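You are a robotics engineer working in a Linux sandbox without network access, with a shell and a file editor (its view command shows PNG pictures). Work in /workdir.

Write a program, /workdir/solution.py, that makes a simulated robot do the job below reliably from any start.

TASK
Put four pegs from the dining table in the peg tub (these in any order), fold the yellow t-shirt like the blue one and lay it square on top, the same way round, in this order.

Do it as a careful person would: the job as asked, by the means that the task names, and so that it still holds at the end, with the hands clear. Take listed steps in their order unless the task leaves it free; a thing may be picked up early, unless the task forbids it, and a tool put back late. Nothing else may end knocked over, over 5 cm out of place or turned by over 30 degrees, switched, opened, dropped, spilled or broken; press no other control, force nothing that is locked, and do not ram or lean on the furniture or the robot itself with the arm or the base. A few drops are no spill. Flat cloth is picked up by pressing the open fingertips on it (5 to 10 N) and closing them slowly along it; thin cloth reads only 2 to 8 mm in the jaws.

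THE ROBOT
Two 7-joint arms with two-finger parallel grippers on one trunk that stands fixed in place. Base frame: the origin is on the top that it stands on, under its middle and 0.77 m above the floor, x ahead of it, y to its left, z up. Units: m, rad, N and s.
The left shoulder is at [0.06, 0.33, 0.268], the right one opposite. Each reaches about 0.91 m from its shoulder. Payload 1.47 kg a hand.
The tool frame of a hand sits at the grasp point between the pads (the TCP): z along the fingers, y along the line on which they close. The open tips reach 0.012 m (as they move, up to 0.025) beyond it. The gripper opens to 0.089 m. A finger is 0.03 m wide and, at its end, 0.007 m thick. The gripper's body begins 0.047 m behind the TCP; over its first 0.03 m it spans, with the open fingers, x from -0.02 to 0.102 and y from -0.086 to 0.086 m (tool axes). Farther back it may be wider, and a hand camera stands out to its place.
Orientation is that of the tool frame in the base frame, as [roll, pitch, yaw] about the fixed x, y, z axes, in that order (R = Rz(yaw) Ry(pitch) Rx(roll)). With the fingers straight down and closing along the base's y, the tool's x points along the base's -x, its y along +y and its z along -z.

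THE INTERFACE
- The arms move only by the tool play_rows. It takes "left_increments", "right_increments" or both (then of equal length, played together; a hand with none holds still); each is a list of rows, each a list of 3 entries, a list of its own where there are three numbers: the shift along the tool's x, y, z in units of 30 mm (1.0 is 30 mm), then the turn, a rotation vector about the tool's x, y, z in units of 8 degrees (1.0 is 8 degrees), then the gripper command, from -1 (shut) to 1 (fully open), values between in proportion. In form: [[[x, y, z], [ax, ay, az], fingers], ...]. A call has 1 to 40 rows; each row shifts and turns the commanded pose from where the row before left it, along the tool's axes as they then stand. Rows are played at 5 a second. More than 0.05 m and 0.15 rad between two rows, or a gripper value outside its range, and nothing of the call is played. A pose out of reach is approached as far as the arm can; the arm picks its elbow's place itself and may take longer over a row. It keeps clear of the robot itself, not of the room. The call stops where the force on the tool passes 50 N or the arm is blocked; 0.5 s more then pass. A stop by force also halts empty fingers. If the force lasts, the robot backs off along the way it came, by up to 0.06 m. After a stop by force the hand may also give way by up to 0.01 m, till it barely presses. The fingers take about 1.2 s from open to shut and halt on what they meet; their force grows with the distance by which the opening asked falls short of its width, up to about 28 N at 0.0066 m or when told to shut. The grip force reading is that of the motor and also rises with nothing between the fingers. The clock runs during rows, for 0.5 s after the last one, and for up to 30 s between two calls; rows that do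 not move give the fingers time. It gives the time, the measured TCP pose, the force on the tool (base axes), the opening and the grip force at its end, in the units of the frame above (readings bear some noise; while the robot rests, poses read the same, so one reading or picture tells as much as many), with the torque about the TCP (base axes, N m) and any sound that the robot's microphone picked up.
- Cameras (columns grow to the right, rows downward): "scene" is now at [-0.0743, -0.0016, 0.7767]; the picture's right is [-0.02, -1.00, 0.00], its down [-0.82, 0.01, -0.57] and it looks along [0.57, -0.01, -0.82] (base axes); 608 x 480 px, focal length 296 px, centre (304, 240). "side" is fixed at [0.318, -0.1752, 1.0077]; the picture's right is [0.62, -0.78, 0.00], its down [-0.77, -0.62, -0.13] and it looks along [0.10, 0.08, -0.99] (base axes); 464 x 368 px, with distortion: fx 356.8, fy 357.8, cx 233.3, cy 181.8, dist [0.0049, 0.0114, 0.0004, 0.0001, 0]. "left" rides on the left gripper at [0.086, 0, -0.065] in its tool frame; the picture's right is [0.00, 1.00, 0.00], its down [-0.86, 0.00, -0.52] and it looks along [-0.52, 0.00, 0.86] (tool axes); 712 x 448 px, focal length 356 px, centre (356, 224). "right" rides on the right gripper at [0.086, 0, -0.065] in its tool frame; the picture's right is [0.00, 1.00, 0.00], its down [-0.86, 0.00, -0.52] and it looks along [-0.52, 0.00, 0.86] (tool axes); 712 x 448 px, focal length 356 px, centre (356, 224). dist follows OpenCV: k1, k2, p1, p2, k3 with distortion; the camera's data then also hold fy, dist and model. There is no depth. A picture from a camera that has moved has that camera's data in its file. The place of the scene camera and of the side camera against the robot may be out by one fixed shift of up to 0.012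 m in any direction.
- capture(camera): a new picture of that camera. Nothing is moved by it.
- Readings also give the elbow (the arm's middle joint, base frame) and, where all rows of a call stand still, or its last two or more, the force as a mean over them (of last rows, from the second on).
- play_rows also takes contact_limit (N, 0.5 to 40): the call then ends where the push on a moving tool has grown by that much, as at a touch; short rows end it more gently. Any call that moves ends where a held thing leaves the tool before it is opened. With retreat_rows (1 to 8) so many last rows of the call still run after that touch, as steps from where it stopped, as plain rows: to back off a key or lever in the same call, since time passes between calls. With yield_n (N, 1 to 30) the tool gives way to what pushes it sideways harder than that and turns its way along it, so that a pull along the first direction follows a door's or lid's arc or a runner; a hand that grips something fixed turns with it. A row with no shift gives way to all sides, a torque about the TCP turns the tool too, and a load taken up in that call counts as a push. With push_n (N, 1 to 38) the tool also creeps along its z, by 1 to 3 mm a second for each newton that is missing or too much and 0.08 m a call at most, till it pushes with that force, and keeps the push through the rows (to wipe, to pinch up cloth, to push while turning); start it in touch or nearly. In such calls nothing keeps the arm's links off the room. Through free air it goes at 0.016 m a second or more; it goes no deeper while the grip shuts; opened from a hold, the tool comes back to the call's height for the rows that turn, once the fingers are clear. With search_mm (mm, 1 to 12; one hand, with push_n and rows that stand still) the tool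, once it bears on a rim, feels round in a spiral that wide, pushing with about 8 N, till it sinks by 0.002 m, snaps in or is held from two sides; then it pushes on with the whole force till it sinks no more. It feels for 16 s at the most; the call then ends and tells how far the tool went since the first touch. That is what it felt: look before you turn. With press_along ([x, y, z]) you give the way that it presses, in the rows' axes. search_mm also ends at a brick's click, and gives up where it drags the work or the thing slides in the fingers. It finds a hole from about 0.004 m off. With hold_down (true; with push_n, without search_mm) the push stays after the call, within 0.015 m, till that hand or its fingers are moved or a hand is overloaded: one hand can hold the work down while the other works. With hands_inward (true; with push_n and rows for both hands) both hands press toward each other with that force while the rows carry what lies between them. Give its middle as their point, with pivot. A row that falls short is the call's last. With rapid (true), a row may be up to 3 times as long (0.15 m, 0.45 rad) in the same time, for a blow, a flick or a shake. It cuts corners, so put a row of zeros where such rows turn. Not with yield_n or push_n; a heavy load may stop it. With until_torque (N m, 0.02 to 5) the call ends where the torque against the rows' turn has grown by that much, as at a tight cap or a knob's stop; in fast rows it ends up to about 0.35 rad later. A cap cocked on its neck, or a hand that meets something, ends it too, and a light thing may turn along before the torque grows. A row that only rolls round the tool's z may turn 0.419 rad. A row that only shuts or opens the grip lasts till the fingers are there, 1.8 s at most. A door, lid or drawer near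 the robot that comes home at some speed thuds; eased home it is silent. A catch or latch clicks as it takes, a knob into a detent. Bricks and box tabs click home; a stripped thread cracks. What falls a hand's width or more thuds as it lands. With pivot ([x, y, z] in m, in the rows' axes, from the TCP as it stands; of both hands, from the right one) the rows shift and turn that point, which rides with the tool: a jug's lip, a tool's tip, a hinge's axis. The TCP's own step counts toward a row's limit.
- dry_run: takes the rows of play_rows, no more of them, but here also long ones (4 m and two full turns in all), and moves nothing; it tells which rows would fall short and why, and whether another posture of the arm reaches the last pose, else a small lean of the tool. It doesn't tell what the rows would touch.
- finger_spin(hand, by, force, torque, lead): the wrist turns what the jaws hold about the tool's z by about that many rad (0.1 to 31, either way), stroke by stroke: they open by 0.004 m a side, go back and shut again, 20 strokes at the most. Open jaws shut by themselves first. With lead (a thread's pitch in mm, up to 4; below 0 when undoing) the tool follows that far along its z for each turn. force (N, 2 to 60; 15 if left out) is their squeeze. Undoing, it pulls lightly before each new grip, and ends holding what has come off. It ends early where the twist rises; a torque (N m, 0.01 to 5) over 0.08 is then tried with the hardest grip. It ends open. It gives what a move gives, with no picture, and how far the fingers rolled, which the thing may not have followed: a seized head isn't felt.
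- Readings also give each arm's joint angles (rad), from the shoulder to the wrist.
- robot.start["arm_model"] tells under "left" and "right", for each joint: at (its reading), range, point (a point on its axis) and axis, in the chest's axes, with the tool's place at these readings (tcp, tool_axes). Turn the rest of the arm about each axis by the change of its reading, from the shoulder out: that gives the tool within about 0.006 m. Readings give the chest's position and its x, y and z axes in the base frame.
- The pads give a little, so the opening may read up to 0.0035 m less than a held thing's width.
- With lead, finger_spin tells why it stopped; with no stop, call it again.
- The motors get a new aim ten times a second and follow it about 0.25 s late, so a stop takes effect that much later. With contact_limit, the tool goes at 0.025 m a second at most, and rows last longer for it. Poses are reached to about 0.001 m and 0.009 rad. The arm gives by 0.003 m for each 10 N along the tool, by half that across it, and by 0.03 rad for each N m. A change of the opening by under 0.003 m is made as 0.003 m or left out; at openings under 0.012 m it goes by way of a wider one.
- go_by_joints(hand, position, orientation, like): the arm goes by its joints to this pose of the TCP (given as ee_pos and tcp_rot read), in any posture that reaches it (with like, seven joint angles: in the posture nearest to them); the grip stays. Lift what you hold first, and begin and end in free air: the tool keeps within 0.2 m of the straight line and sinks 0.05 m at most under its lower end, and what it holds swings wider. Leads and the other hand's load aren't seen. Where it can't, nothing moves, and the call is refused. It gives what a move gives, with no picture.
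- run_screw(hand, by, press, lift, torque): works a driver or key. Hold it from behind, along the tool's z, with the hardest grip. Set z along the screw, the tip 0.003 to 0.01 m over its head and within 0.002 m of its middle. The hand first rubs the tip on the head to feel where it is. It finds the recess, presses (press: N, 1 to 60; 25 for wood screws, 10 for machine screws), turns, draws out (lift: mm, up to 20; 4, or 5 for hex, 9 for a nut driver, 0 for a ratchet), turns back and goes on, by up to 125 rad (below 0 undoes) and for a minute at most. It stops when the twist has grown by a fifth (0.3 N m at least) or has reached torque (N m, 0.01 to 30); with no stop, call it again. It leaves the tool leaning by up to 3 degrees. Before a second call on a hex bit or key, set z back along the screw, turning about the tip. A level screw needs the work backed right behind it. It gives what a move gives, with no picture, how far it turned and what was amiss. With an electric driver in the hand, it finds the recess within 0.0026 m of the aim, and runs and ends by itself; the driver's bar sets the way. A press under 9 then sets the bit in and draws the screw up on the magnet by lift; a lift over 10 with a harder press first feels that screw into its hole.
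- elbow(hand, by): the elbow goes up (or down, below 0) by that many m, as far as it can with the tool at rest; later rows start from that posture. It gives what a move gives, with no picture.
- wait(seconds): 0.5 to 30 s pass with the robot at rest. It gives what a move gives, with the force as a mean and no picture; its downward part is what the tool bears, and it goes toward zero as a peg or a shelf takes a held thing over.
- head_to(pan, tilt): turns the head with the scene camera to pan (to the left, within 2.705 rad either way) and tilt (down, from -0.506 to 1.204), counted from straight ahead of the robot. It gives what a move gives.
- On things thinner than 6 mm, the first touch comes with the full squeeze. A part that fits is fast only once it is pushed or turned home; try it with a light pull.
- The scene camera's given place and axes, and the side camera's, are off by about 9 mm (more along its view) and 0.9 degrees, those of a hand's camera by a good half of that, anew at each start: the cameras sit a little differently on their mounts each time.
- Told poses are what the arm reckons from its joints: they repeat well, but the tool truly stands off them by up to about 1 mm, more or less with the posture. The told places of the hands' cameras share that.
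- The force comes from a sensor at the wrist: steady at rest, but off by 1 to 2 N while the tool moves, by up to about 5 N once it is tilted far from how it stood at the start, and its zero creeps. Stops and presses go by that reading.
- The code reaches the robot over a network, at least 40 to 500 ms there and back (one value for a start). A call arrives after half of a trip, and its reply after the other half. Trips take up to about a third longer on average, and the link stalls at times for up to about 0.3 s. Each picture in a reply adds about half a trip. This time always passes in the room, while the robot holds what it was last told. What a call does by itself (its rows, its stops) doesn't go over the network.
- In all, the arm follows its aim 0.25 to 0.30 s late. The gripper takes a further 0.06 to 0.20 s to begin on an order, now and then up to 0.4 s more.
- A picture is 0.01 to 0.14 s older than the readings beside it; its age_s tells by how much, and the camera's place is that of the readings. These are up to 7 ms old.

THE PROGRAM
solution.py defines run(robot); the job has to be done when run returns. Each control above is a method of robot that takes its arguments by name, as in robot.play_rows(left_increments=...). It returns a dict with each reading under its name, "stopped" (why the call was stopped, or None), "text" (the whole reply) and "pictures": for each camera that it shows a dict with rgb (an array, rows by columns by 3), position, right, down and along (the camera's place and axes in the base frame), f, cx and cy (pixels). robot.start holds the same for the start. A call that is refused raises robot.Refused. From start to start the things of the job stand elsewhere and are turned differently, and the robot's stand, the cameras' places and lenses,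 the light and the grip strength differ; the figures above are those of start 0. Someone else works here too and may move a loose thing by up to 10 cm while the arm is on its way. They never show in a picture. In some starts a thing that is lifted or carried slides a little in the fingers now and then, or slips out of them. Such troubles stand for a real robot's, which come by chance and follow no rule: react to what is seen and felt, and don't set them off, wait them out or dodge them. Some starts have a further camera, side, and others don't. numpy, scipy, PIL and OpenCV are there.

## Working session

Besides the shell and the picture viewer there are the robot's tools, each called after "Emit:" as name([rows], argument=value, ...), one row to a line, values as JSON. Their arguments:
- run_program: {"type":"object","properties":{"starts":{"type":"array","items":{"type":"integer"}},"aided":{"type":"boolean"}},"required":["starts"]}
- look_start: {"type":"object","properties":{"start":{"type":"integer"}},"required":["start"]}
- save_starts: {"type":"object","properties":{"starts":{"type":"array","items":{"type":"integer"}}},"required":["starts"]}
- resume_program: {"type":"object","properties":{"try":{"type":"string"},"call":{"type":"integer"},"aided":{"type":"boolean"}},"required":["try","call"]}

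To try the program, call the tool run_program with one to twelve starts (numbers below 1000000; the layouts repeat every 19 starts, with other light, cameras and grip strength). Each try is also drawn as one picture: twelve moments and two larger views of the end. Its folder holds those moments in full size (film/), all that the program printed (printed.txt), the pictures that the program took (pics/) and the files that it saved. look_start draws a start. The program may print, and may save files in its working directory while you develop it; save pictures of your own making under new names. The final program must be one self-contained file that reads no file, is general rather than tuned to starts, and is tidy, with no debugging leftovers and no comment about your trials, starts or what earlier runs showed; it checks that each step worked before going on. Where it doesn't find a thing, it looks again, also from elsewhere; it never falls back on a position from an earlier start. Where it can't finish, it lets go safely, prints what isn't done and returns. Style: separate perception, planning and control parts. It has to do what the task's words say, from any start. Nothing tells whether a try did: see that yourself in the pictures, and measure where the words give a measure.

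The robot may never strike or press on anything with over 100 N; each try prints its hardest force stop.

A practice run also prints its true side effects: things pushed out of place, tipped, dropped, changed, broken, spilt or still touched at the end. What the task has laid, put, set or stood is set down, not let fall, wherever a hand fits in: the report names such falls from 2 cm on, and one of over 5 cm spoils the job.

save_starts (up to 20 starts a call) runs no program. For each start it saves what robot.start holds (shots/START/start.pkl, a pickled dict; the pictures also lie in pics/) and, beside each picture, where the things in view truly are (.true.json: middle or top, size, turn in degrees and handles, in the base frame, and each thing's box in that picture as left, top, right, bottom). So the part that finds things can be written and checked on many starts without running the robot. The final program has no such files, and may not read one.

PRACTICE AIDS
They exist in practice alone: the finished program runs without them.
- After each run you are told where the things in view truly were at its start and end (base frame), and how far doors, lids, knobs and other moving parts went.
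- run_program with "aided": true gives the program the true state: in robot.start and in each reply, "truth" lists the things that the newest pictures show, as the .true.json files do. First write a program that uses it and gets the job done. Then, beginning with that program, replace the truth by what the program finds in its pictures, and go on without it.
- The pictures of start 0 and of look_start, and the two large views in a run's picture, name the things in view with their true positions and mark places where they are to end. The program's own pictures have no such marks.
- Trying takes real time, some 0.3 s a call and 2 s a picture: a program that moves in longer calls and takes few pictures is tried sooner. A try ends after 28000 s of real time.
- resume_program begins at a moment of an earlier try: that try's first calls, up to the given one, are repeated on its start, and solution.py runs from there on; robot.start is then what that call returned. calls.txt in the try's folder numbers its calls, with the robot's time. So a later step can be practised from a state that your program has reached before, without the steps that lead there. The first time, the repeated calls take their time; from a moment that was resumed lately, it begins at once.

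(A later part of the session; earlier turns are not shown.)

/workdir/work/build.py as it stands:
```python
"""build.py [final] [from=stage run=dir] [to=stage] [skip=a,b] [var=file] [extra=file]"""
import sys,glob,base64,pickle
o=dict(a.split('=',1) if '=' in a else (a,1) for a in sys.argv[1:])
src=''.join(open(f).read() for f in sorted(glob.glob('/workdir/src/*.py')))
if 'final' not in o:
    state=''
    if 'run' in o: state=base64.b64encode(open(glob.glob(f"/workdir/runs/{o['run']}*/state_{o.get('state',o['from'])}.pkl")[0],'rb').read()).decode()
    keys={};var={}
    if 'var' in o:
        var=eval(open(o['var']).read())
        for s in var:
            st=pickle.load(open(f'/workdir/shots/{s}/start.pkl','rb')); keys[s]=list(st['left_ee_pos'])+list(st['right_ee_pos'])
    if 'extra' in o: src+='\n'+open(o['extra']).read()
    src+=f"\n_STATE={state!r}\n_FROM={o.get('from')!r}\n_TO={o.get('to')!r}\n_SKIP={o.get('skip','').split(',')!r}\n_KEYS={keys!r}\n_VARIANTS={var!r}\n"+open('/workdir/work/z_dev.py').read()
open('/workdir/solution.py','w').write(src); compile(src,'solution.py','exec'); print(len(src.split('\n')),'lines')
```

Emit:
run_program(starts=[1,3,4,5,6,8], aided=true)

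```text
start 1: the program ran to its end; ended at 159 s after 92 calls; force stops 0; side effects: none; picture: runs/010_start1/film.png
truly, at the start (base frame, m): peg middle [0.57, -0.306, 0.008], turned -50.0 degrees; line tub top [0.227, -0.268, 0.004], turned 90.0 degrees; peg middle [0.396, -0.295, 0.008], turned 107.0 degrees; peg middle [0.132, -0.168, 0.008], turned 155.0 degrees; peg middle [0.471, -0.308, 0.008], turned -154.0 degrees; yellow t-shirt middle [0.407, -0.02, 0.002], its own corners (two of the hem, then the upper outer ends) [[0.176, -0.187, 0.002], [0.176, 0.146, 0.002], [0.522, 0.232, 0.003], [0.522, -0.272, 0.003]], the middle of its top edge [0.61, -0.02, 0.002], 100% lying open; peg tub middle [0.227, -0.268, 0.028], turned 90.0 degrees
truly, at the end (base frame, m): peg middle [0.253, -0.267, 0.012], turned -89.0 degrees; line tub top [0.228, -0.268, 0.004], turned 90.0 degrees; peg middle [0.21, -0.27, 0.012], turned 88.0 degrees; peg middle [0.23, -0.25, 0.028], turned 180.0 degrees; peg middle [0.228, -0.286, 0.028], turned -2.0 degrees; yellow t-shirt middle [0.407, -0.02, 0.002], its own corners (two of the hem, then the upper outer ends) [[0.176, -0.187, 0.002], [0.176, 0.146, 0.002], [0.522, 0.232, 0.003], [0.522, -0.272, 0.003]], the middle of its top edge [0.61, -0.02, 0.002], 100% lying open; folded blue t-shirt middle [0.293, 0.286, 0.031], turned -87.0 degrees; folded green t-shirt middle [0.298, 0.292, 0.01], turned -90.0 degrees; peg tub middle [0.228, -0.268, 0.028], turned 90.0 degrees

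start 3: the program ran to its end; ended at 136 s after 87 calls; force stops 0; side effects: none; picture: runs/010_start3/film.png
truly, at the start (base frame, m): peg middle [0.575, -0.259, 0.008], turned 178.0 degrees; line tub top [0.354, -0.204, 0.004], turned 97.0 degrees; peg middle [0.25, -0.251, 0.008], turned 80.0 degrees; peg middle [0.41, -0.323, 0.008], turned 108.0 degrees; peg middle [0.49, -0.317, 0.008], turned -12.0 degrees; yellow t-shirt middle [0.457, 0.03, 0.002], its own corners (two of the hem, then the upper outer ends) [[0.226, -0.136, 0.002], [0.225, 0.197, 0.002], [0.572, 0.283, 0.003], [0.572, -0.222, 0.003]], the middle of its top edge [0.66, 0.03, 0.002], 100% lying open; peg tub middle [0.354, -0.204, 0.028], turned 97.0 degrees; folded blue t-shirt middle [0.348, 0.345, 0.031], turned -87.0 degrees
truly, at the end (base frame, m): peg middle [0.376, -0.2, 0.012], turned -82.0 degrees; line tub top [0.354, -0.204, 0.004], turned 97.0 degrees; peg middle [0.337, -0.208, 0.012], turned -83.0 degrees; peg middle [0.351, -0.186, 0.028], turned 5.0 degrees; peg middle [0.355, -0.222, 0.028], turned 7.0 degrees; yellow t-shirt middle [0.457, 0.03, 0.002], its own corners (two of the hem, then the upper outer ends) [[0.226, -0.136, 0.002], [0.225, 0.197, 0.002], [0.572, 0.283, 0.003], [0.572, -0.222, 0.003]], the middle of its top edge [0.66, 0.03, 0.002], 100% lying open; folded blue t-shirt middle [0.348, 0.345, 0.031], turned -87.0 degrees; folded green t-shirt middle [0.353, 0.351, 0.01], turned -90.0 degrees; peg tub middle [0.354, -0.204, 0.028], turned 97.0 degrees

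start 4: the program ran to its end; ended at 151 s after 88 calls; force stops 0; side effects: none; picture: runs/010_start4/film.png
truly, at the start (base frame, m): peg middle [0.128, -0.001, 0.008], turned 15.0 degrees; line tub top [0.223, -0.213, 0.004], turned 85.0 degrees; peg middle [0.455, -0.348, 0.008], turned -87.0 degrees; peg middle [0.599, -0.307, 0.008], turned 111.0 degrees; peg middle [0.35, -0.319, 0.008], turned 70.0 degrees; yellow t-shirt middle [0.457, 0.03, 0.002], its own corners (two of the hem, then the upper outer ends) [[0.226, -0.137, 0.002], [0.226, 0.196, 0.002], [0.572, 0.282, 0.003], [0.572, -0.222, 0.003]], the middle of its top edge [0.66, 0.03, 0.002], 100% lying open; peg tub middle [0.223, -0.213, 0.028], turned 85.0 degrees; folded blue t-shirt middle [0.351, 0.343, 0.031], turned -87.0 degrees; folded green t-shirt middle [0.356, 0.35, 0.01], turned -89.0 degrees
truly, at the end (base frame, m): peg middle [0.248, -0.213, 0.012], turned 82.0 degrees; line tub top [0.224, -0.212, 0.004], turned 85.0 degrees; peg middle [0.207, -0.212, 0.012], turned 84.0 degrees; peg middle [0.226, -0.191, 0.028], turned 173.0 degrees; peg middle [0.222, -0.23, 0.028], turned -3.0 degrees; yellow t-shirt middle [0.457, 0.03, 0.002], its own corners (two of the hem, then the upper outer ends) [[0.226, -0.137, 0.002], [0.226, 0.196, 0.002], [0.572, 0.282, 0.003], [0.572, -0.222, 0.003]], the middle of its top edge [0.66, 0.03, 0.002], 100% lying open; folded blue t-shirt middle [0.351, 0.343, 0.031], turned -87.0 degrees; folded green t-shirt middle [0.356, 0.35, 0.01], turned -89.0 degrees; peg tub middle [0.224, -0.212, 0.028], turned 85.0 degrees

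start 5: the program ran to its end; ended at 170 s after 88 calls; force stops 0; side effects: none; picture: runs/010_start5/film.png
truly, at the start (base frame, m): peg middle [0.565, -0.303, 0.008], turned -3.0 degrees; line tub top [0.266, -0.263, 0.004], turned 91.0 degrees; peg middle [0.649, -0.225, 0.008], turned 76.0 degrees; peg middle [0.488, -0.381, 0.008], turned 154.0 degrees; peg middle [0.39, -0.282, 0.008], turned 46.0 degrees; yellow t-shirt middle [0.457, -0.02, 0.002], its own corners (two of the hem, then the upper outer ends) [[0.226, -0.187, 0.002], [0.226, 0.146, 0.002], [0.572, 0.232, 0.003], [0.572, -0.272, 0.003]], the middle of its top edge [0.66, -0.02, 0.002], 100% lying open; peg tub middle [0.266, -0.263, 0.028], turned 91.0 degrees; folded blue t-shirt middle [0.343, 0.275, 0.031], turned -89.0 degrees; folded green t-shirt middle [0.348, 0.282, 0.01], turned -91.0 degrees
truly, at the end (base frame, m): peg middle [0.289, -0.263, 0.012], turned 89.0 degrees; line tub top [0.267, -0.263, 0.004], turned 91.0 degrees; peg middle [0.249, -0.266, 0.012], turned -88.0 degrees; peg middle [0.267, -0.242, 0.028], turned 3.0 degrees; peg middle [0.267, -0.28, 0.028], turned 3.0 degrees; yellow t-shirt middle [0.457, -0.02, 0.002], its own corners (two of the hem, then the upper outer ends) [[0.226, -0.187, 0.002], [0.226, 0.146, 0.002], [0.572, 0.232, 0.003], [0.572, -0.272, 0.003]], the middle of its top edge [0.66, -0.02, 0.002], 100% lying open; folded blue t-shirt middle [0.343, 0.275, 0.031], turned -89.0 degrees; folded green t-shirt middle [0.348, 0.282, 0.01], turned -91.0 degrees; peg tub middle [0.267, -0.263, 0.028], turned 91.0 degrees

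start 6: the program ran to its end; ended at 137 s after 87 calls; force stops 0; side effects: none; picture: runs/010_start6/film.png
truly, at the start (base frame, m): peg middle [0.65, -0.295, 0.008], turned 179.0 degrees; line tub top [0.291, -0.211, 0.004], turned 103.0 degrees; peg middle [0.616, -0.349, 0.008], turned -171.0 degrees; peg middle [0.404, -0.235, 0.008], turned 92.0 degrees; peg middle [0.467, -0.303, 0.008], turned -71.0 degrees; yellow t-shirt middle [0.457, 0.03, 0.002], its own corners (two of the hem, then the upper outer ends) [[0.226, -0.136, 0.002], [0.225, 0.197, 0.002], [0.572, 0.283, 0.003], [0.572, -0.222, 0.003]], the middle of its top edge [0.66, 0.03, 0.002], 100% lying open; peg tub middle [0.291, -0.211, 0.028], turned 103.0 degrees
truly, at the end (base frame, m): peg middle [0.313, -0.206, 0.012], turned -75.0 degrees; line tub top [0.291, -0.211, 0.004], turned 103.0 degrees; peg middle [0.274, -0.215, 0.012], turned -77.0 degrees; peg middle [0.287, -0.19, 0.028], turned 15.0 degrees; peg middle [0.295, -0.227, 0.028], turned 14.0 degrees; yellow t-shirt middle [0.457, 0.03, 0.002], its own corners (two of the hem, then the upper outer ends) [[0.226, -0.136, 0.002], [0.225, 0.197, 0.002], [0.572, 0.283, 0.003], [0.572, -0.222, 0.003]], the middle of its top edge [0.66, 0.03, 0.002], 100% lying open; folded blue t-shirt middle [0.364, 0.357, 0.031], turned -90.0 degrees; folded green t-shirt middle [0.37, 0.363, 0.01], turned -93.0 degrees; peg tub middle [0.291, -0.211, 0.028], turned 103.0 degrees

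start 8: the program ran to its end; ended at 182 s after 88 calls; force stops 0; side effects: none; picture: runs/010_start8/film.png
truly, at the start (base frame, m): peg middle [0.66, -0.261, 0.008], turned 103.0 degrees; line tub top [0.318, -0.213, 0.004], turned 84.0 degrees; peg middle [0.125, -0.063, 0.008], turned 18.0 degrees; peg middle [0.543, -0.343, 0.008], turned 112.0 degrees; peg middle [0.635, -0.338, 0.008], turned 14.0 degrees; yellow t-shirt middle [0.457, 0.03, 0.002], its own corners (two of the hem, then the upper outer ends) [[0.226, -0.137, 0.002], [0.226, 0.196, 0.002], [0.572, 0.282, 0.003], [0.572, -0.222, 0.003]], the middle of its top edge [0.66, 0.03, 0.002], 100% lying open; peg tub middle [0.318, -0.213, 0.028], turned 84.0 degrees; folded blue t-shirt middle [0.356, 0.342, 0.031], turned -90.0 degrees; folded green t-shirt middle [0.361, 0.348, 0.01], turned -92.0 degrees
truly, at the end (base frame, m): peg middle [0.341, -0.216, 0.012], turned -94.0 degrees; line tub top [0.318, -0.213, 0.004], turned 84.0 degrees; peg middle [0.302, -0.211, 0.012], turned 85.0 degrees; peg middle [0.321, -0.193, 0.028], turned 172.0 degrees; peg middle [0.315, -0.231, 0.028], turned -5.0 degrees; yellow t-shirt middle [0.457, 0.03, 0.002], its own corners (two of the hem, then the upper outer ends) [[0.226, -0.137, 0.002], [0.226, 0.196, 0.002], [0.572, 0.282, 0.003], [0.572, -0.222, 0.003]], the middle of its top edge [0.66, 0.03, 0.002], 100% lying open; folded blue t-shirt middle [0.356, 0.342, 0.031], turned -90.0 degrees; folded green t-shirt middle [0.361, 0.348, 0.01], turned -92.0 degrees; peg tub middle [0.318, -0.213, 0.028], turned 84.0 degrees
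```

```bash
cd /workdir; cut -c1-200 runs/010_start1/log.txt | head -120; grep -h -E "TROUBLE|FAILED|REFUSED|Traceback" runs/010*/log.txt; cat runs/010*/printed.txt
```

```text
=== STAGE survey after call 0
#1 travel<park<survey t=3 w=2 l[0.319 0.52  0.292] F[0. 0. 0.] g0.0888/0.1 J3,7=-0.1,-0.6
#2 travel<park<survey t=7 w=5 r[ 0.32  -0.52   0.292] F[-0. -0. -0.] g0.0888/0.1 J3,7=-0.1,-0.6
#3 capture scene picture<survey<run
#4 travel<look_from<survey t=11 w=8 l[ 0.401 -0.091  0.281] F[ 0. -0. -0.] g0.0888/0.0 J3,7=0.0,-0.8
#5 capture left picture<look_from<survey
#6 travel<look_from<survey t=15 w=11 l[ 0.361 -0.036  0.36 ] F[0. 0. 0.] g0.0888/0.2 J3,7=0.3,1.2
#7 capture left picture<look_from<survey
#8 travel<look_from<survey t=17 w=13 l[0.4   0.021 0.281] F[-0.  0.  0.] g0.0888/0.1 J3,7=0.0,2.4
#9 capture left picture<look_from<survey
#10 travel<park<look_from t=22 w=17 l[0.32  0.52  0.292] F[0. 0. 0.] g0.0888/0.0 J3,7=-0.1,-0.6
#11 travel<look_from<survey t=26 w=20 r[ 0.401 -0.091  0.281] F[ 0. -0.  1.] g0.0888/0.1 J3,7=0.2,2.3
#12 capture right picture<look_from<survey
#13 travel<look_from<survey t=29 w=22 r[ 0.36  -0.035  0.36 ] F[ 0. -1. -1.] g0.0888/0.1 J3,7=0.2,1.1
#14 capture right picture<look_from<survey
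#15 travel<look_from<survey t=32 w=26 r[0.401 0.021 0.281] F[-1.  0. -0.] g0.0888/0.0 J3,7=-0.1,-0.9
#16 capture right picture<look_from<survey
  = find_shirt ShirtBox(0.3983,-0.0203 a-0.3 L0.4460 W0.3280 H0.000)
#17 travel<park<look_from t=36 w=30 r[ 0.32  -0.52   0.292] F[-1. -0.  0.] g0.0888/0.1 J3,7=-0.1,-0.6
#18 travel<look_from<look_down_on t=38 w=32 l[0.29  0.273 0.34 ] F[0. 0. 0.] g0.0888/0.1 J3,7=0.0,0.5
#19 capture left picture<look_from<look_down_on
  = find_pile Box(0.2913,0.2872 a3.4 L0.2205 W0.1778 H0.037)
#20 travel<park<look_from t=40 w=34 l[0.32  0.52  0.292] F[ 0. -0.  0.] g0.0888/0.1 J3,7=-0.1,-0.6
#21 travel<look_from<look_down_on t=42 w=36 r[ 0.29  -0.281  0.32 ] F[ 0. -1. -0.] g0.0888/0.0 J3,7=-0.0,0.4
#22 capture right picture<look_from<look_down_on
  = find_tub Box(0.2270,-0.2685 a-0.8 L0.1300 W0.1100 H0.055)
=== STAGE stow_pegs after call 22
#23 travel<look_from<sweep t=44 w=38 r[ 0.44 -0.22  0.36] F[ 0. -1. -0.] g0.0888/0.0 J3,7=0.0,0.5
#24 capture right picture<look_from<sweep
  = find_tub None
  = find_pegs [Box(0.3959,-0.2952 a106.8 L0.0698 W0.0200 H0.016), Box(0.4697,-0.3078 a-154.4 L0.0710 W0.0200 H0.016), Box(0.5697,-0.3064 a129.8 L0.0708 W0.0200 H0.016)]
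#25 travel<look_from<sweep t=46 w=40 r[ 0.364 -0.2    0.356] F[-0. -0.  0.] g0.0888/0.0 J3,7=0.0,0.4
#26 capture right picture<look_from<sweep
  = find_tub Box(0.2230,-0.2690 a-1.7 L0.1300 W0.1100 H0.055)
  = find_pegs [Box(0.1349,-0.1694 a155.9 L0.0704 W0.0200 H0.016), Box(0.3925,-0.2958 a106.9 L0.0705 W0.0200 H0.016), Box(0.4441,-0.3170 a62.1 L0.0268 W0.0200 H0.016)]
  = loose_pegs [Box(0.4697,-0.3078 a-154.4 L0.0710 W0.0200 H0.016), Box(0.5697,-0.3064 a129.8 L0.0708 W0.0200 H0.016), Box(0.3925,-0.2958 a106.9 L0.0705 W0.0200 H0.016), Box(0.1349,-0.1694 a155.9 L0.0
#27 travel<hover_over_peg<pick_peg t=48 w=42 r[ 0.364 -0.2    0.367] F[-0.  0.  0.] g0.0403/0.0 J3,7=0.0,0.4
#28 travel<hover_over_peg<pick_peg t=50 w=44 r[ 0.47  -0.308  0.164] F[-0. -0.  0.] g0.0403/0.1 J3,7=-0.0,-0.4
#29 hover_over_peg<pick_peg<stow_pegs t=51 w=45 r[ 0.47  -0.307  0.114] F[-0.  0. -0.] g0.0403/0.1 J3,7=-0.0,-0.4
#30 capture right picture<hover_over_peg<pick_peg
  = find_tub None
  = find_pegs [Box(0.3965,-0.2959 a105.5 L0.0699 W0.0200 H0.016), Box(0.4682,-0.3098 a-154.3 L0.0748 W0.0200 H0.016)]
#31 pick_peg<stow_pegs<run t=53 w=46 r[ 0.468 -0.311  0.084] F[-0. -0.  0.] g0.0403/0.1 J3,7=-0.0,-0.4
#32 lower<pick_peg<stow_pegs t=56 w=48 r[ 0.468 -0.31   0.027] F[-0. -0.  0.] g0.0403/0.0 J3,7=-0.0,-0.4
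#33 pick_peg<stow_pegs<run t=58 w=50 r[ 0.467 -0.31   0.028] F[-0. -0.  0.] g0.02/27.8 J3,7=-0.0,-0.4
#34 pick_peg<stow_pegs<run t=59 w=52 r[ 0.467 -0.309  0.114] F[-0.  0.  0.] g0.02/28.2 J3,7=-0.0,-0.4
#35 place_peg<retry<stow_pegs t=62 w=54 r[ 0.243 -0.268  0.114] F[-0. -0.  0.] g0.02/28.0 J3,7=-0.0,-1.2
#36 capture right picture<place_peg<retry
  = find_tub Box(0.2261,-0.2720 a-1.6 L0.1300 W0.1100 H0.055)
#37 place_peg<retry<stow_pegs t=64 w=56 r[ 0.246 -0.272  0.095] F[-0. -0.  0.] g0.02/28.2 J3,7=-0.0,-1.2
#38 lower<place_peg<retry t=67 w=60 r[ 0.246 -0.272  0.033] F[-0. -0.  2.] g0.02/27.8 J3,7=-0.0,-1.2
   !! stopped in row 14 (right hand): the force on the tool changed by as much as was asked; the commanded pose now lies on the row's line, as far along as the tool got
#39 place_peg<retry<stow_pegs t=69 w=61 r[ 0.246 -0.272  0.034] F[-1.  0.  0.] g0.0288/0.1 J3,7=-0.0,-1.2
#40 rise<place_peg<retry t=70 w=62 r[ 0.246 -0.272  0.165] F[-0.  0.  0.] g0.0288/0.1 J3,7=-0.0,-1.2
#41 travel<hover_over_peg<pick_peg t=72 w=63 r[ 0.246 -0.272  0.164] F[-1. -0.  0.] g0.0397/0.0 J3,7=-0.0,-1.2
#42 travel<hover_over_peg<pick_peg t=75 w=65 r[ 0.569 -0.306  0.164] F[-1.  0.  0.] g0.0397/0.2 J3,7=-0.0,0.9
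#43 hover_over_peg<pick_peg<stow_pegs t=76 w=67 r[ 0.57  -0.306  0.115] F[-0. -0.  0.] g0.0397/0.1 J3,7=-0.0,0.9
#44 capture right picture<hover_over_peg<pick_peg
  = find_tub None
  = find_pegs [Box(0.4022,-0.2959 a104.0 L0.0694 W0.0200 H0.016), Box(0.5681,-0.3047 a129.7 L0.0731 W0.0200 H0.016)]
#45 pick_peg<stow_pegs<run t=78 w=69 r[ 0.567 -0.305  0.083] F[-0. -0. -0.] g0.0397/0.0 J3,7=-0.0,0.9
#46 lower<pick_peg<stow_pegs t=81 w=71 r[ 0.569 -0.305  0.028] F[-0.  0. -0.] g0.0397/0.1 J3,7=-0.0,0.9
#47 pick_peg<stow_pegs<run t=82 w=72 r[ 0.568 -0.305  0.029] F[-0. -0.  0.] g0.02/27.8 J3,7=-0.0,0.9
#48 pick_peg<stow_pegs<run t=84 w=74 r[ 0.568 -0.306  0.114] F[-1.  0. -0.] g0.02/28.7 J3,7=-0.0,0.9
#49 place_peg<retry<stow_pegs t=88 w=79 r[ 0.215 -0.268  0.113] F[-0. -0.  0.] g0.02/27.9 J3,7=-0.0,-1.1
#50 capture right picture<place_peg<retry
  = find_tub Box(0.2262,-0.2718 a-0.4 L0.1300 W0.1100 H0.055)
#51 place_peg<retry<stow_pegs t=90 w=81 r[ 0.214 -0.27   0.094] F[-1. -0.  0.] g0.02/28.0 J3,7=-0.0,-1.2
#52 lower<place_peg<retry t=93 w=85 r[ 0.215 -0.27   0.036] F[-1. -0.  1.] g0.02/28.3 J3,7=-0.1,-1.2
   !! stopped in row 13 (right hand): the force on the tool changed by as much as was asked; the commanded pose now lies on the row's line, as far along as the tool got
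#53 place_peg<retry<stow_pegs t=95 w=87 r[ 0.215 -0.27   0.037] F[-1.  0.  1.] g0.0288/0.1 J3,7=-0.1,-1.2
#54 rise<place_peg<retry t=96 w=89 r[ 0.216 -0.27   0.165] F[-0. -0.  1.] g0.0288/0.1 J3,7=-0.0,-1.2
#55 travel<hover_over_peg<pick_peg t=98 w=90 r[ 0.216 -0.27   0.164] F[-0. -0.  1.] g0.0397/0.1 J3,7=-0.0,-1.2
#56 travel<hover_over_peg<pick_peg t=101 w=93 r[ 0.392 -0.296  0.164] F[-0. -0.  0.] g0.0397/0.0 J3,7=0.5,1.2
#57 hover_over_peg<pick_peg<stow_pegs t=102 w=94 r[ 0.392 -0.295  0.114] F[-0. -0.  0.] g0.0397/0.1 J3,7=0.5,1.2
#58 capture right picture<hover_over_peg<pick_peg
  = find_tub None
  = find_pegs [Box(0.3940,-0.2929 a107.0 L0.0739 W0.0200 H0.016)]
#59 pick_peg<stow_pegs<run t=104 w=97 r[ 0.394 -0.293  0.084] F[-0. -0.  0.] g0.0397/0.1 J3,7=0.5,1.2
#60 lower<pick_peg<stow_pegs t=107 w=100 r[ 0.395 -0.293  0.028] F[-0. -0.  0.] g0.0397/0.0 J3,7=0.6,1.4
#61 pick_peg<stow_pegs<run t=108 w=102 r[ 0.394 -0.293  0.028] F[-1. -0.  0.] g0.02/27.8 J3,7=0.6,1.4
#62 pick_peg<stow_pegs<run t=110 w=104 r[ 0.394 -0.293  0.114] F[-0.  0. -0.] g0.02/28.0 J3,7=0.5,1.2
#63 place_peg<retry<stow_pegs t=113 w=107 r[ 0.23  -0.254  0.114] F[-1. -1.  0.] g0.02/27.9 J3,7=0.3,0.2
#64 capture right picture<place_peg<retry
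  = find_tub Box(0.2233,-0.2682 a-0.0 L0.1300 W0.1100 H0.055)
#65 place_peg<retry<stow_pegs t=115 w=110 r[ 0.226 -0.249  0.095] F[-0. -0.  0.] g0.02/28.0 J3,7=0.4,0.2
#66 lower<place_peg<retry t=117 w=113 r[ 0.227 -0.249  0.052] F[-0.  0.  0.] g0.02/27.7 J3,7=0.4,0.2
   !! stopped in row 10 (right hand): the force on the tool changed by as much as was asked; the commanded pose now lies on the row's line, as far along as the tool got
#67 place_peg<retry<stow_pegs t=119 w=114 r[ 0.227 -0.249  0.054] F[-0. -0.  0.] g0.0288/0.0 J3,7=0.4,0.2
#68 rise<place_peg<retry t=120 w=116 r[ 0.226 -0.25   0.164] F[-1. -0.  0.] g0.0288/0.1 J3,7=0.3,0.2
#69 travel<hover_over_peg<pick_peg t=122 w=117 r[ 0.226 -0.25   0.163] F[-1. -0.  1.] g0.0397/0.0 J3,7=0.3,0.2
#70 travel<hover_over_peg<pick_peg t=123 w=119 r[ 0.136 -0.166  0.164] F[-0. -0.  1.] g0.0397/0.0 J3,7=0.6,1.1
#71 hover_over_peg<pick_peg<stow_pegs t=125 w=120 r[ 0.137 -0.166  0.113] F[-0. -0.  1.] g0.0397/0.1 J3,7=0.7,1.1
#72 capture right picture<hover_over_peg<pick_peg
  = find_tub None
  = find_pegs [Box(0.1287,-0.1691 a154.5 L0.0729 W0.0200 H0.016)]
#73 rise<travel<hover_over_peg t=126 w=123 r[ 0.137 -0.166  0.164] F[-0.  0.  1.] g0.0397/0.0 J3,7=0.6,1.1
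#74 travel<hover_over_peg<pick_peg t=131 w=128 r[ 0.13  -0.165  0.164] F[-0. -0.  1.] g0.0397/0.0 J3,7=0.5,-1.9
#75 hover_over_peg<pick_peg<stow_pegs t=132 w=129 r[ 0.13  -0.166  0.113] F[ 0. -0.  1.] g0.0397/0.0 J3,7=0.6,-1.9
#76 capture right picture<hover_over_peg<pick_peg
  = find_tub None
  = find_pegs [Box(0.1342,-0.1697 a154.3 L0.0737 W0.0200 H0.016)]
#77 pick_peg<stow_pegs<run t=133 w=132 r[ 0.135 -0.166  0.083] F[ 0. -0.  1.] g0.0397/0.0 J3,7=0.7,-2.0
#78 lower<pick_peg<stow_pegs t=136 w=136 r[ 0.136 -0.166  0.032] F[0. 0. 1.] g0.0397/0.1 J3,7=0.6,-1.9
#79 pick_peg<stow_pegs<run t=138 w=138 r[ 0.136 -0.166  0.032] F[-0.  0.  1.] g0.0208/27.7 J3,7=0.6,-1.9
#80 pick_peg<stow_pegs<run t=140 w=143 r[ 0.136 -0.165  0.115] F[ 0. -0.  0.] g0.0208/28.4 J3,7=0.5,-1.9
#81 place_peg<retry<stow_pegs t=144 w=148 r[ 0.228 -0.283  0.113] F[-1. -0.  0.] g0.0208/27.2 J3,7=0.6,-0.1
#82 capture right picture<place_peg<retry
  = find_tub Box(0.2239,-0.2685 a-0.7 L0.1300 W0.1100 H0.055)
#83 place_peg<retry<stow_pegs t=146 w=151 r[ 0.228 -0.284  0.094] F[-0. -0.  0.] g0.0208/27.8 J3,7=0.7,-0.1
#84 lower<place_peg<retry t=148 w=155 r[ 0.228 -0.285  0.06 ] F[-1.  0.  0.] g0.0203/28.3 J3,7=0.6,-0.1
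   !! stopped in row 9 (right hand): the force on the tool changed by as much as was asked; the commanded pose now lies on the row's line, as far along as the tool got
#85 place_peg<retry<stow_pegs t=150 w=158 r[ 0.228 -0.285  0.061] F[-0. -0.  1.] g0.0291/0.0 J3,7=0.6,-0.1
#86 rise<place_peg<retry t=151 w=160 r[ 0.228 -0.285  0.164] F[-0.  0.  0.] g0.0291/0.0 J3,7=0.5,-0.1
#87 travel<look_from<sweep t=153 w=162 r[ 0.226 -0.286  0.152] F[-0. -0.  1.] g0.0888/0.1 J3,7=0.5,-0.1
#88 travel<look_from<sweep t=154 w=164 r[ 0.44 -0.22  0.36] F[ 0. -1. -1.] g0.0888/0.0 J3,7=0.0,0.5
#89 capture right picture<look_from<sweep
  = find_tub Box(0.2270,-0.2676 a-1.4 L0.1300 W0.1100 H0.055)
  = find_pegs []
#90 travel<look_from<sweep t=157 w=167 r[ 0.364 -0.2    0.356] F[-1.  0.  1.] g0.0888/0.0 J3,7=-0.0,0.4
```

```bash
cd /workdir && python3 work/build.py skip=stow_pegs
```

```text
1145 lines
```

Emit:
run_program(starts=[0,2,3,15], aided=true)

```text
start 0: the program ran to its end; ended at 150 s after 77 calls; force stops 0; side effects: none; picture: runs/011_start0/film.png
truly, at the start (base frame, m): peg middle [0.68, -0.358, 0.008], turned 27.0 degrees; line tub top [0.329, -0.211, 0.004], turned 96.0 degrees; peg middle [0.564, -0.305, 0.008], turned -77.0 degrees; peg middle [0.684, -0.21, 0.008], turned -173.0 degrees; peg middle [0.371, -0.33, 0.008], turned 70.0 degrees; yellow t-shirt middle [0.507, 0.03, 0.002], its own corners (two of the hem, then the upper outer ends) [[0.276, -0.136, 0.002], [0.275, 0.197, 0.002], [0.622, 0.283, 0.003], [0.622, -0.222, 0.003]], the middle of its top edge [0.71, 0.03, 0.002], 100% lying open; peg tub middle [0.329, -0.211, 0.028], turned 96.0 degrees; folded blue t-shirt middle [0.4, 0.335, 0.031], turned -89.0 degrees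; folded green t-shirt middle [0.406, 0.341, 0.01], turned -92.0 degrees
truly, at the end (base frame, m): peg middle [0.68, -0.358, 0.008], turned 27.0 degrees; line tub top [0.329, -0.213, 0.004], turned 96.0 degrees; peg middle [0.564, -0.305, 0.008], turned -77.0 degrees; peg middle [0.684, -0.21, 0.008], turned -173.0 degrees; peg middle [0.371, -0.33, 0.008], turned 70.0 degrees; yellow t-shirt middle [0.369, 0.028, 0.013], its own corners (two of the hem, then the upper outer ends) [[0.303, -0.097, 0.013], [0.284, 0.052, 0.011], [0.348, -0.017, 0.009], [0.335, 0.031, 0.005]], the middle of its top edge [0.259, 0.04, 0.004], 28% lying open; folded blue t-shirt middle [0.4, 0.335, 0.031], turned -89.0 degrees; folded green t-shirt middle [0.406, 0.341, 0.01], turned -92.0 degrees; peg tub middle [0.329, -0.213, 0.028], turned 96.0 degrees
Not done: , , laying it on the blue one (the left hand fell short).

start 2: the program ran to its end; ended at 162 s after 76 calls; force stops 0; side effects: none; picture: runs/011_start2/film.png
truly, at the start (base frame, m): peg middle [0.414, -0.317, 0.008], turned 94.0 degrees; line tub top [0.336, -0.207, 0.004], turned 91.0 degrees; peg middle [0.63, -0.247, 0.008], turned 48.0 degrees; peg middle [0.632, -0.332, 0.008], turned 89.0 degrees; peg middle [0.456, -0.287, 0.008], turned -97.0 degrees; yellow t-shirt middle [0.457, 0.03, 0.002], its own corners (two of the hem, then the upper outer ends) [[0.226, -0.136, 0.002], [0.225, 0.197, 0.002], [0.572, 0.283, 0.003], [0.572, -0.222, 0.003]], the middle of its top edge [0.66, 0.03, 0.002], 100% lying open; peg tub middle [0.336, -0.207, 0.028], turned 91.0 degrees; folded blue t-shirt middle [0.345, 0.319, 0.031], turned -89.0 degrees; folded green t-shirt middle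 [0.35, 0.325, 0.01], turned -91.0 degrees
truly, at the end (base frame, m): peg middle [0.414, -0.317, 0.008], turned 94.0 degrees; line tub top [0.336, -0.207, 0.004], turned 91.0 degrees; peg middle [0.63, -0.247, 0.008], turned 48.0 degrees; peg middle [0.632, -0.332, 0.008], turned 89.0 degrees; peg middle [0.456, -0.287, 0.008], turned -97.0 degrees; yellow t-shirt middle [0.374, 0.029, 0.013], its own corners (two of the hem, then the upper outer ends) [[0.275, -0.007, 0.01], [0.278, 0.072, 0.016], [0.356, -0.038, 0.02], [0.392, -0.024, 0.009]], the middle of its top edge [0.266, 0.041, 0.008], 27% lying open; folded blue t-shirt middle [0.345, 0.319, 0.031], turned -89.0 degrees; folded green t-shirt middle [0.35, 0.325, 0.01], turned -91.0 degrees; peg tub middle [0.336, -0.207, 0.028], turned 91.0 degrees
Not done: , , laying it on the blue one (the left hand fell short).

start 3: the program ran to its end; ended at 152 s after 76 calls; force stops 0; side effects: none; picture: runs/011_start3/film.png
truly, at the start (base frame, m): peg middle [0.575, -0.259, 0.008], turned 178.0 degrees; line tub top [0.354, -0.204, 0.004], turned 97.0 degrees; peg middle [0.25, -0.251, 0.008], turned 80.0 degrees; peg middle [0.41, -0.323, 0.008], turned 108.0 degrees; peg middle [0.49, -0.317, 0.008], turned -12.0 degrees; yellow t-shirt middle [0.457, 0.03, 0.002], its own corners (two of the hem, then the upper outer ends) [[0.226, -0.136, 0.002], [0.225, 0.197, 0.002], [0.572, 0.283, 0.003], [0.572, -0.222, 0.003]], the middle of its top edge [0.66, 0.03, 0.002], 100% lying open; peg tub middle [0.354, -0.204, 0.028], turned 97.0 degrees; folded blue t-shirt middle [0.348, 0.345, 0.031], turned -87.0 degrees
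truly, at the end (base frame, m): peg middle [0.575, -0.259, 0.008], turned 178.0 degrees; line tub top [0.354, -0.204, 0.004], turned 97.0 degrees; peg middle [0.25, -0.251, 0.008], turned 80.0 degrees; peg middle [0.41, -0.323, 0.008], turned 108.0 degrees; peg middle [0.49, -0.317, 0.008], turned -12.0 degrees; yellow t-shirt middle [0.364, 0.034, 0.013], its own corners (two of the hem, then the upper outer ends) [[0.266, -0.006, 0.012], [0.268, 0.083, 0.011], [0.348, -0.014, 0.023], [0.368, -0.014, 0.009]], the middle of its top edge [0.26, 0.033, 0.008], 28% lying open; folded blue t-shirt middle [0.348, 0.345, 0.031], turned -87.0 degrees; folded green t-shirt middle [0.353, 0.351, 0.01], turned -90.0 degrees; peg tub middle [0.354, -0.204, 0.028], turned 97.0 degrees
Not done: , , laying it on the blue one (the left hand fell short).

start 15: the program ran to its end; ended at 152 s after 77 calls; force stops 0; side effects: none; picture: runs/011_start15/film.png
truly, at the start (base frame, m): peg middle [0.537, -0.248, 0.008], turned -93.0 degrees; line tub top [0.402, -0.213, 0.004], turned 99.0 degrees; peg middle [0.487, -0.35, 0.008], turned 61.0 degrees; peg middle [0.691, -0.375, 0.008], turned -19.0 degrees; peg middle [0.272, -0.227, 0.008], turned 45.0 degrees; yellow t-shirt middle [0.507, 0.03, 0.002], its own corners (two of the hem, then the upper outer ends) [[0.276, -0.137, 0.002], [0.276, 0.196, 0.002], [0.622, 0.282, 0.003], [0.622, -0.222, 0.003]], the middle of its top edge [0.71, 0.03, 0.002], 100% lying open; peg tub middle [0.402, -0.213, 0.028], turned 99.0 degrees
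truly, at the end (base frame, m): peg middle [0.537, -0.248, 0.008], turned -93.0 degrees; line tub top [0.402, -0.213, 0.004], turned 99.0 degrees; peg middle [0.487, -0.35, 0.008], turned 61.0 degrees; peg middle [0.691, -0.375, 0.008], turned -19.0 degrees; peg middle [0.272, -0.227, 0.008], turned 45.0 degrees; yellow t-shirt middle [0.371, 0.029, 0.013], its own corners (two of the hem, then the upper outer ends) [[0.278, -0.018, 0.01], [0.278, 0.077, 0.01], [0.347, -0.009, 0.02], [0.367, -0.013, 0.008]], the middle of its top edge [0.258, 0.036, 0.005], 29% lying open; folded blue t-shirt middle [0.393, 0.325, 0.031], turned -89.0 degrees; folded green t-shirt middle [0.398, 0.332, 0.01], turned -91.0 degrees; peg tub middle [0.402, -0.213, 0.028], turned 99.0 degrees
Not done: , , laying it on the blue one (the left hand fell short).
```

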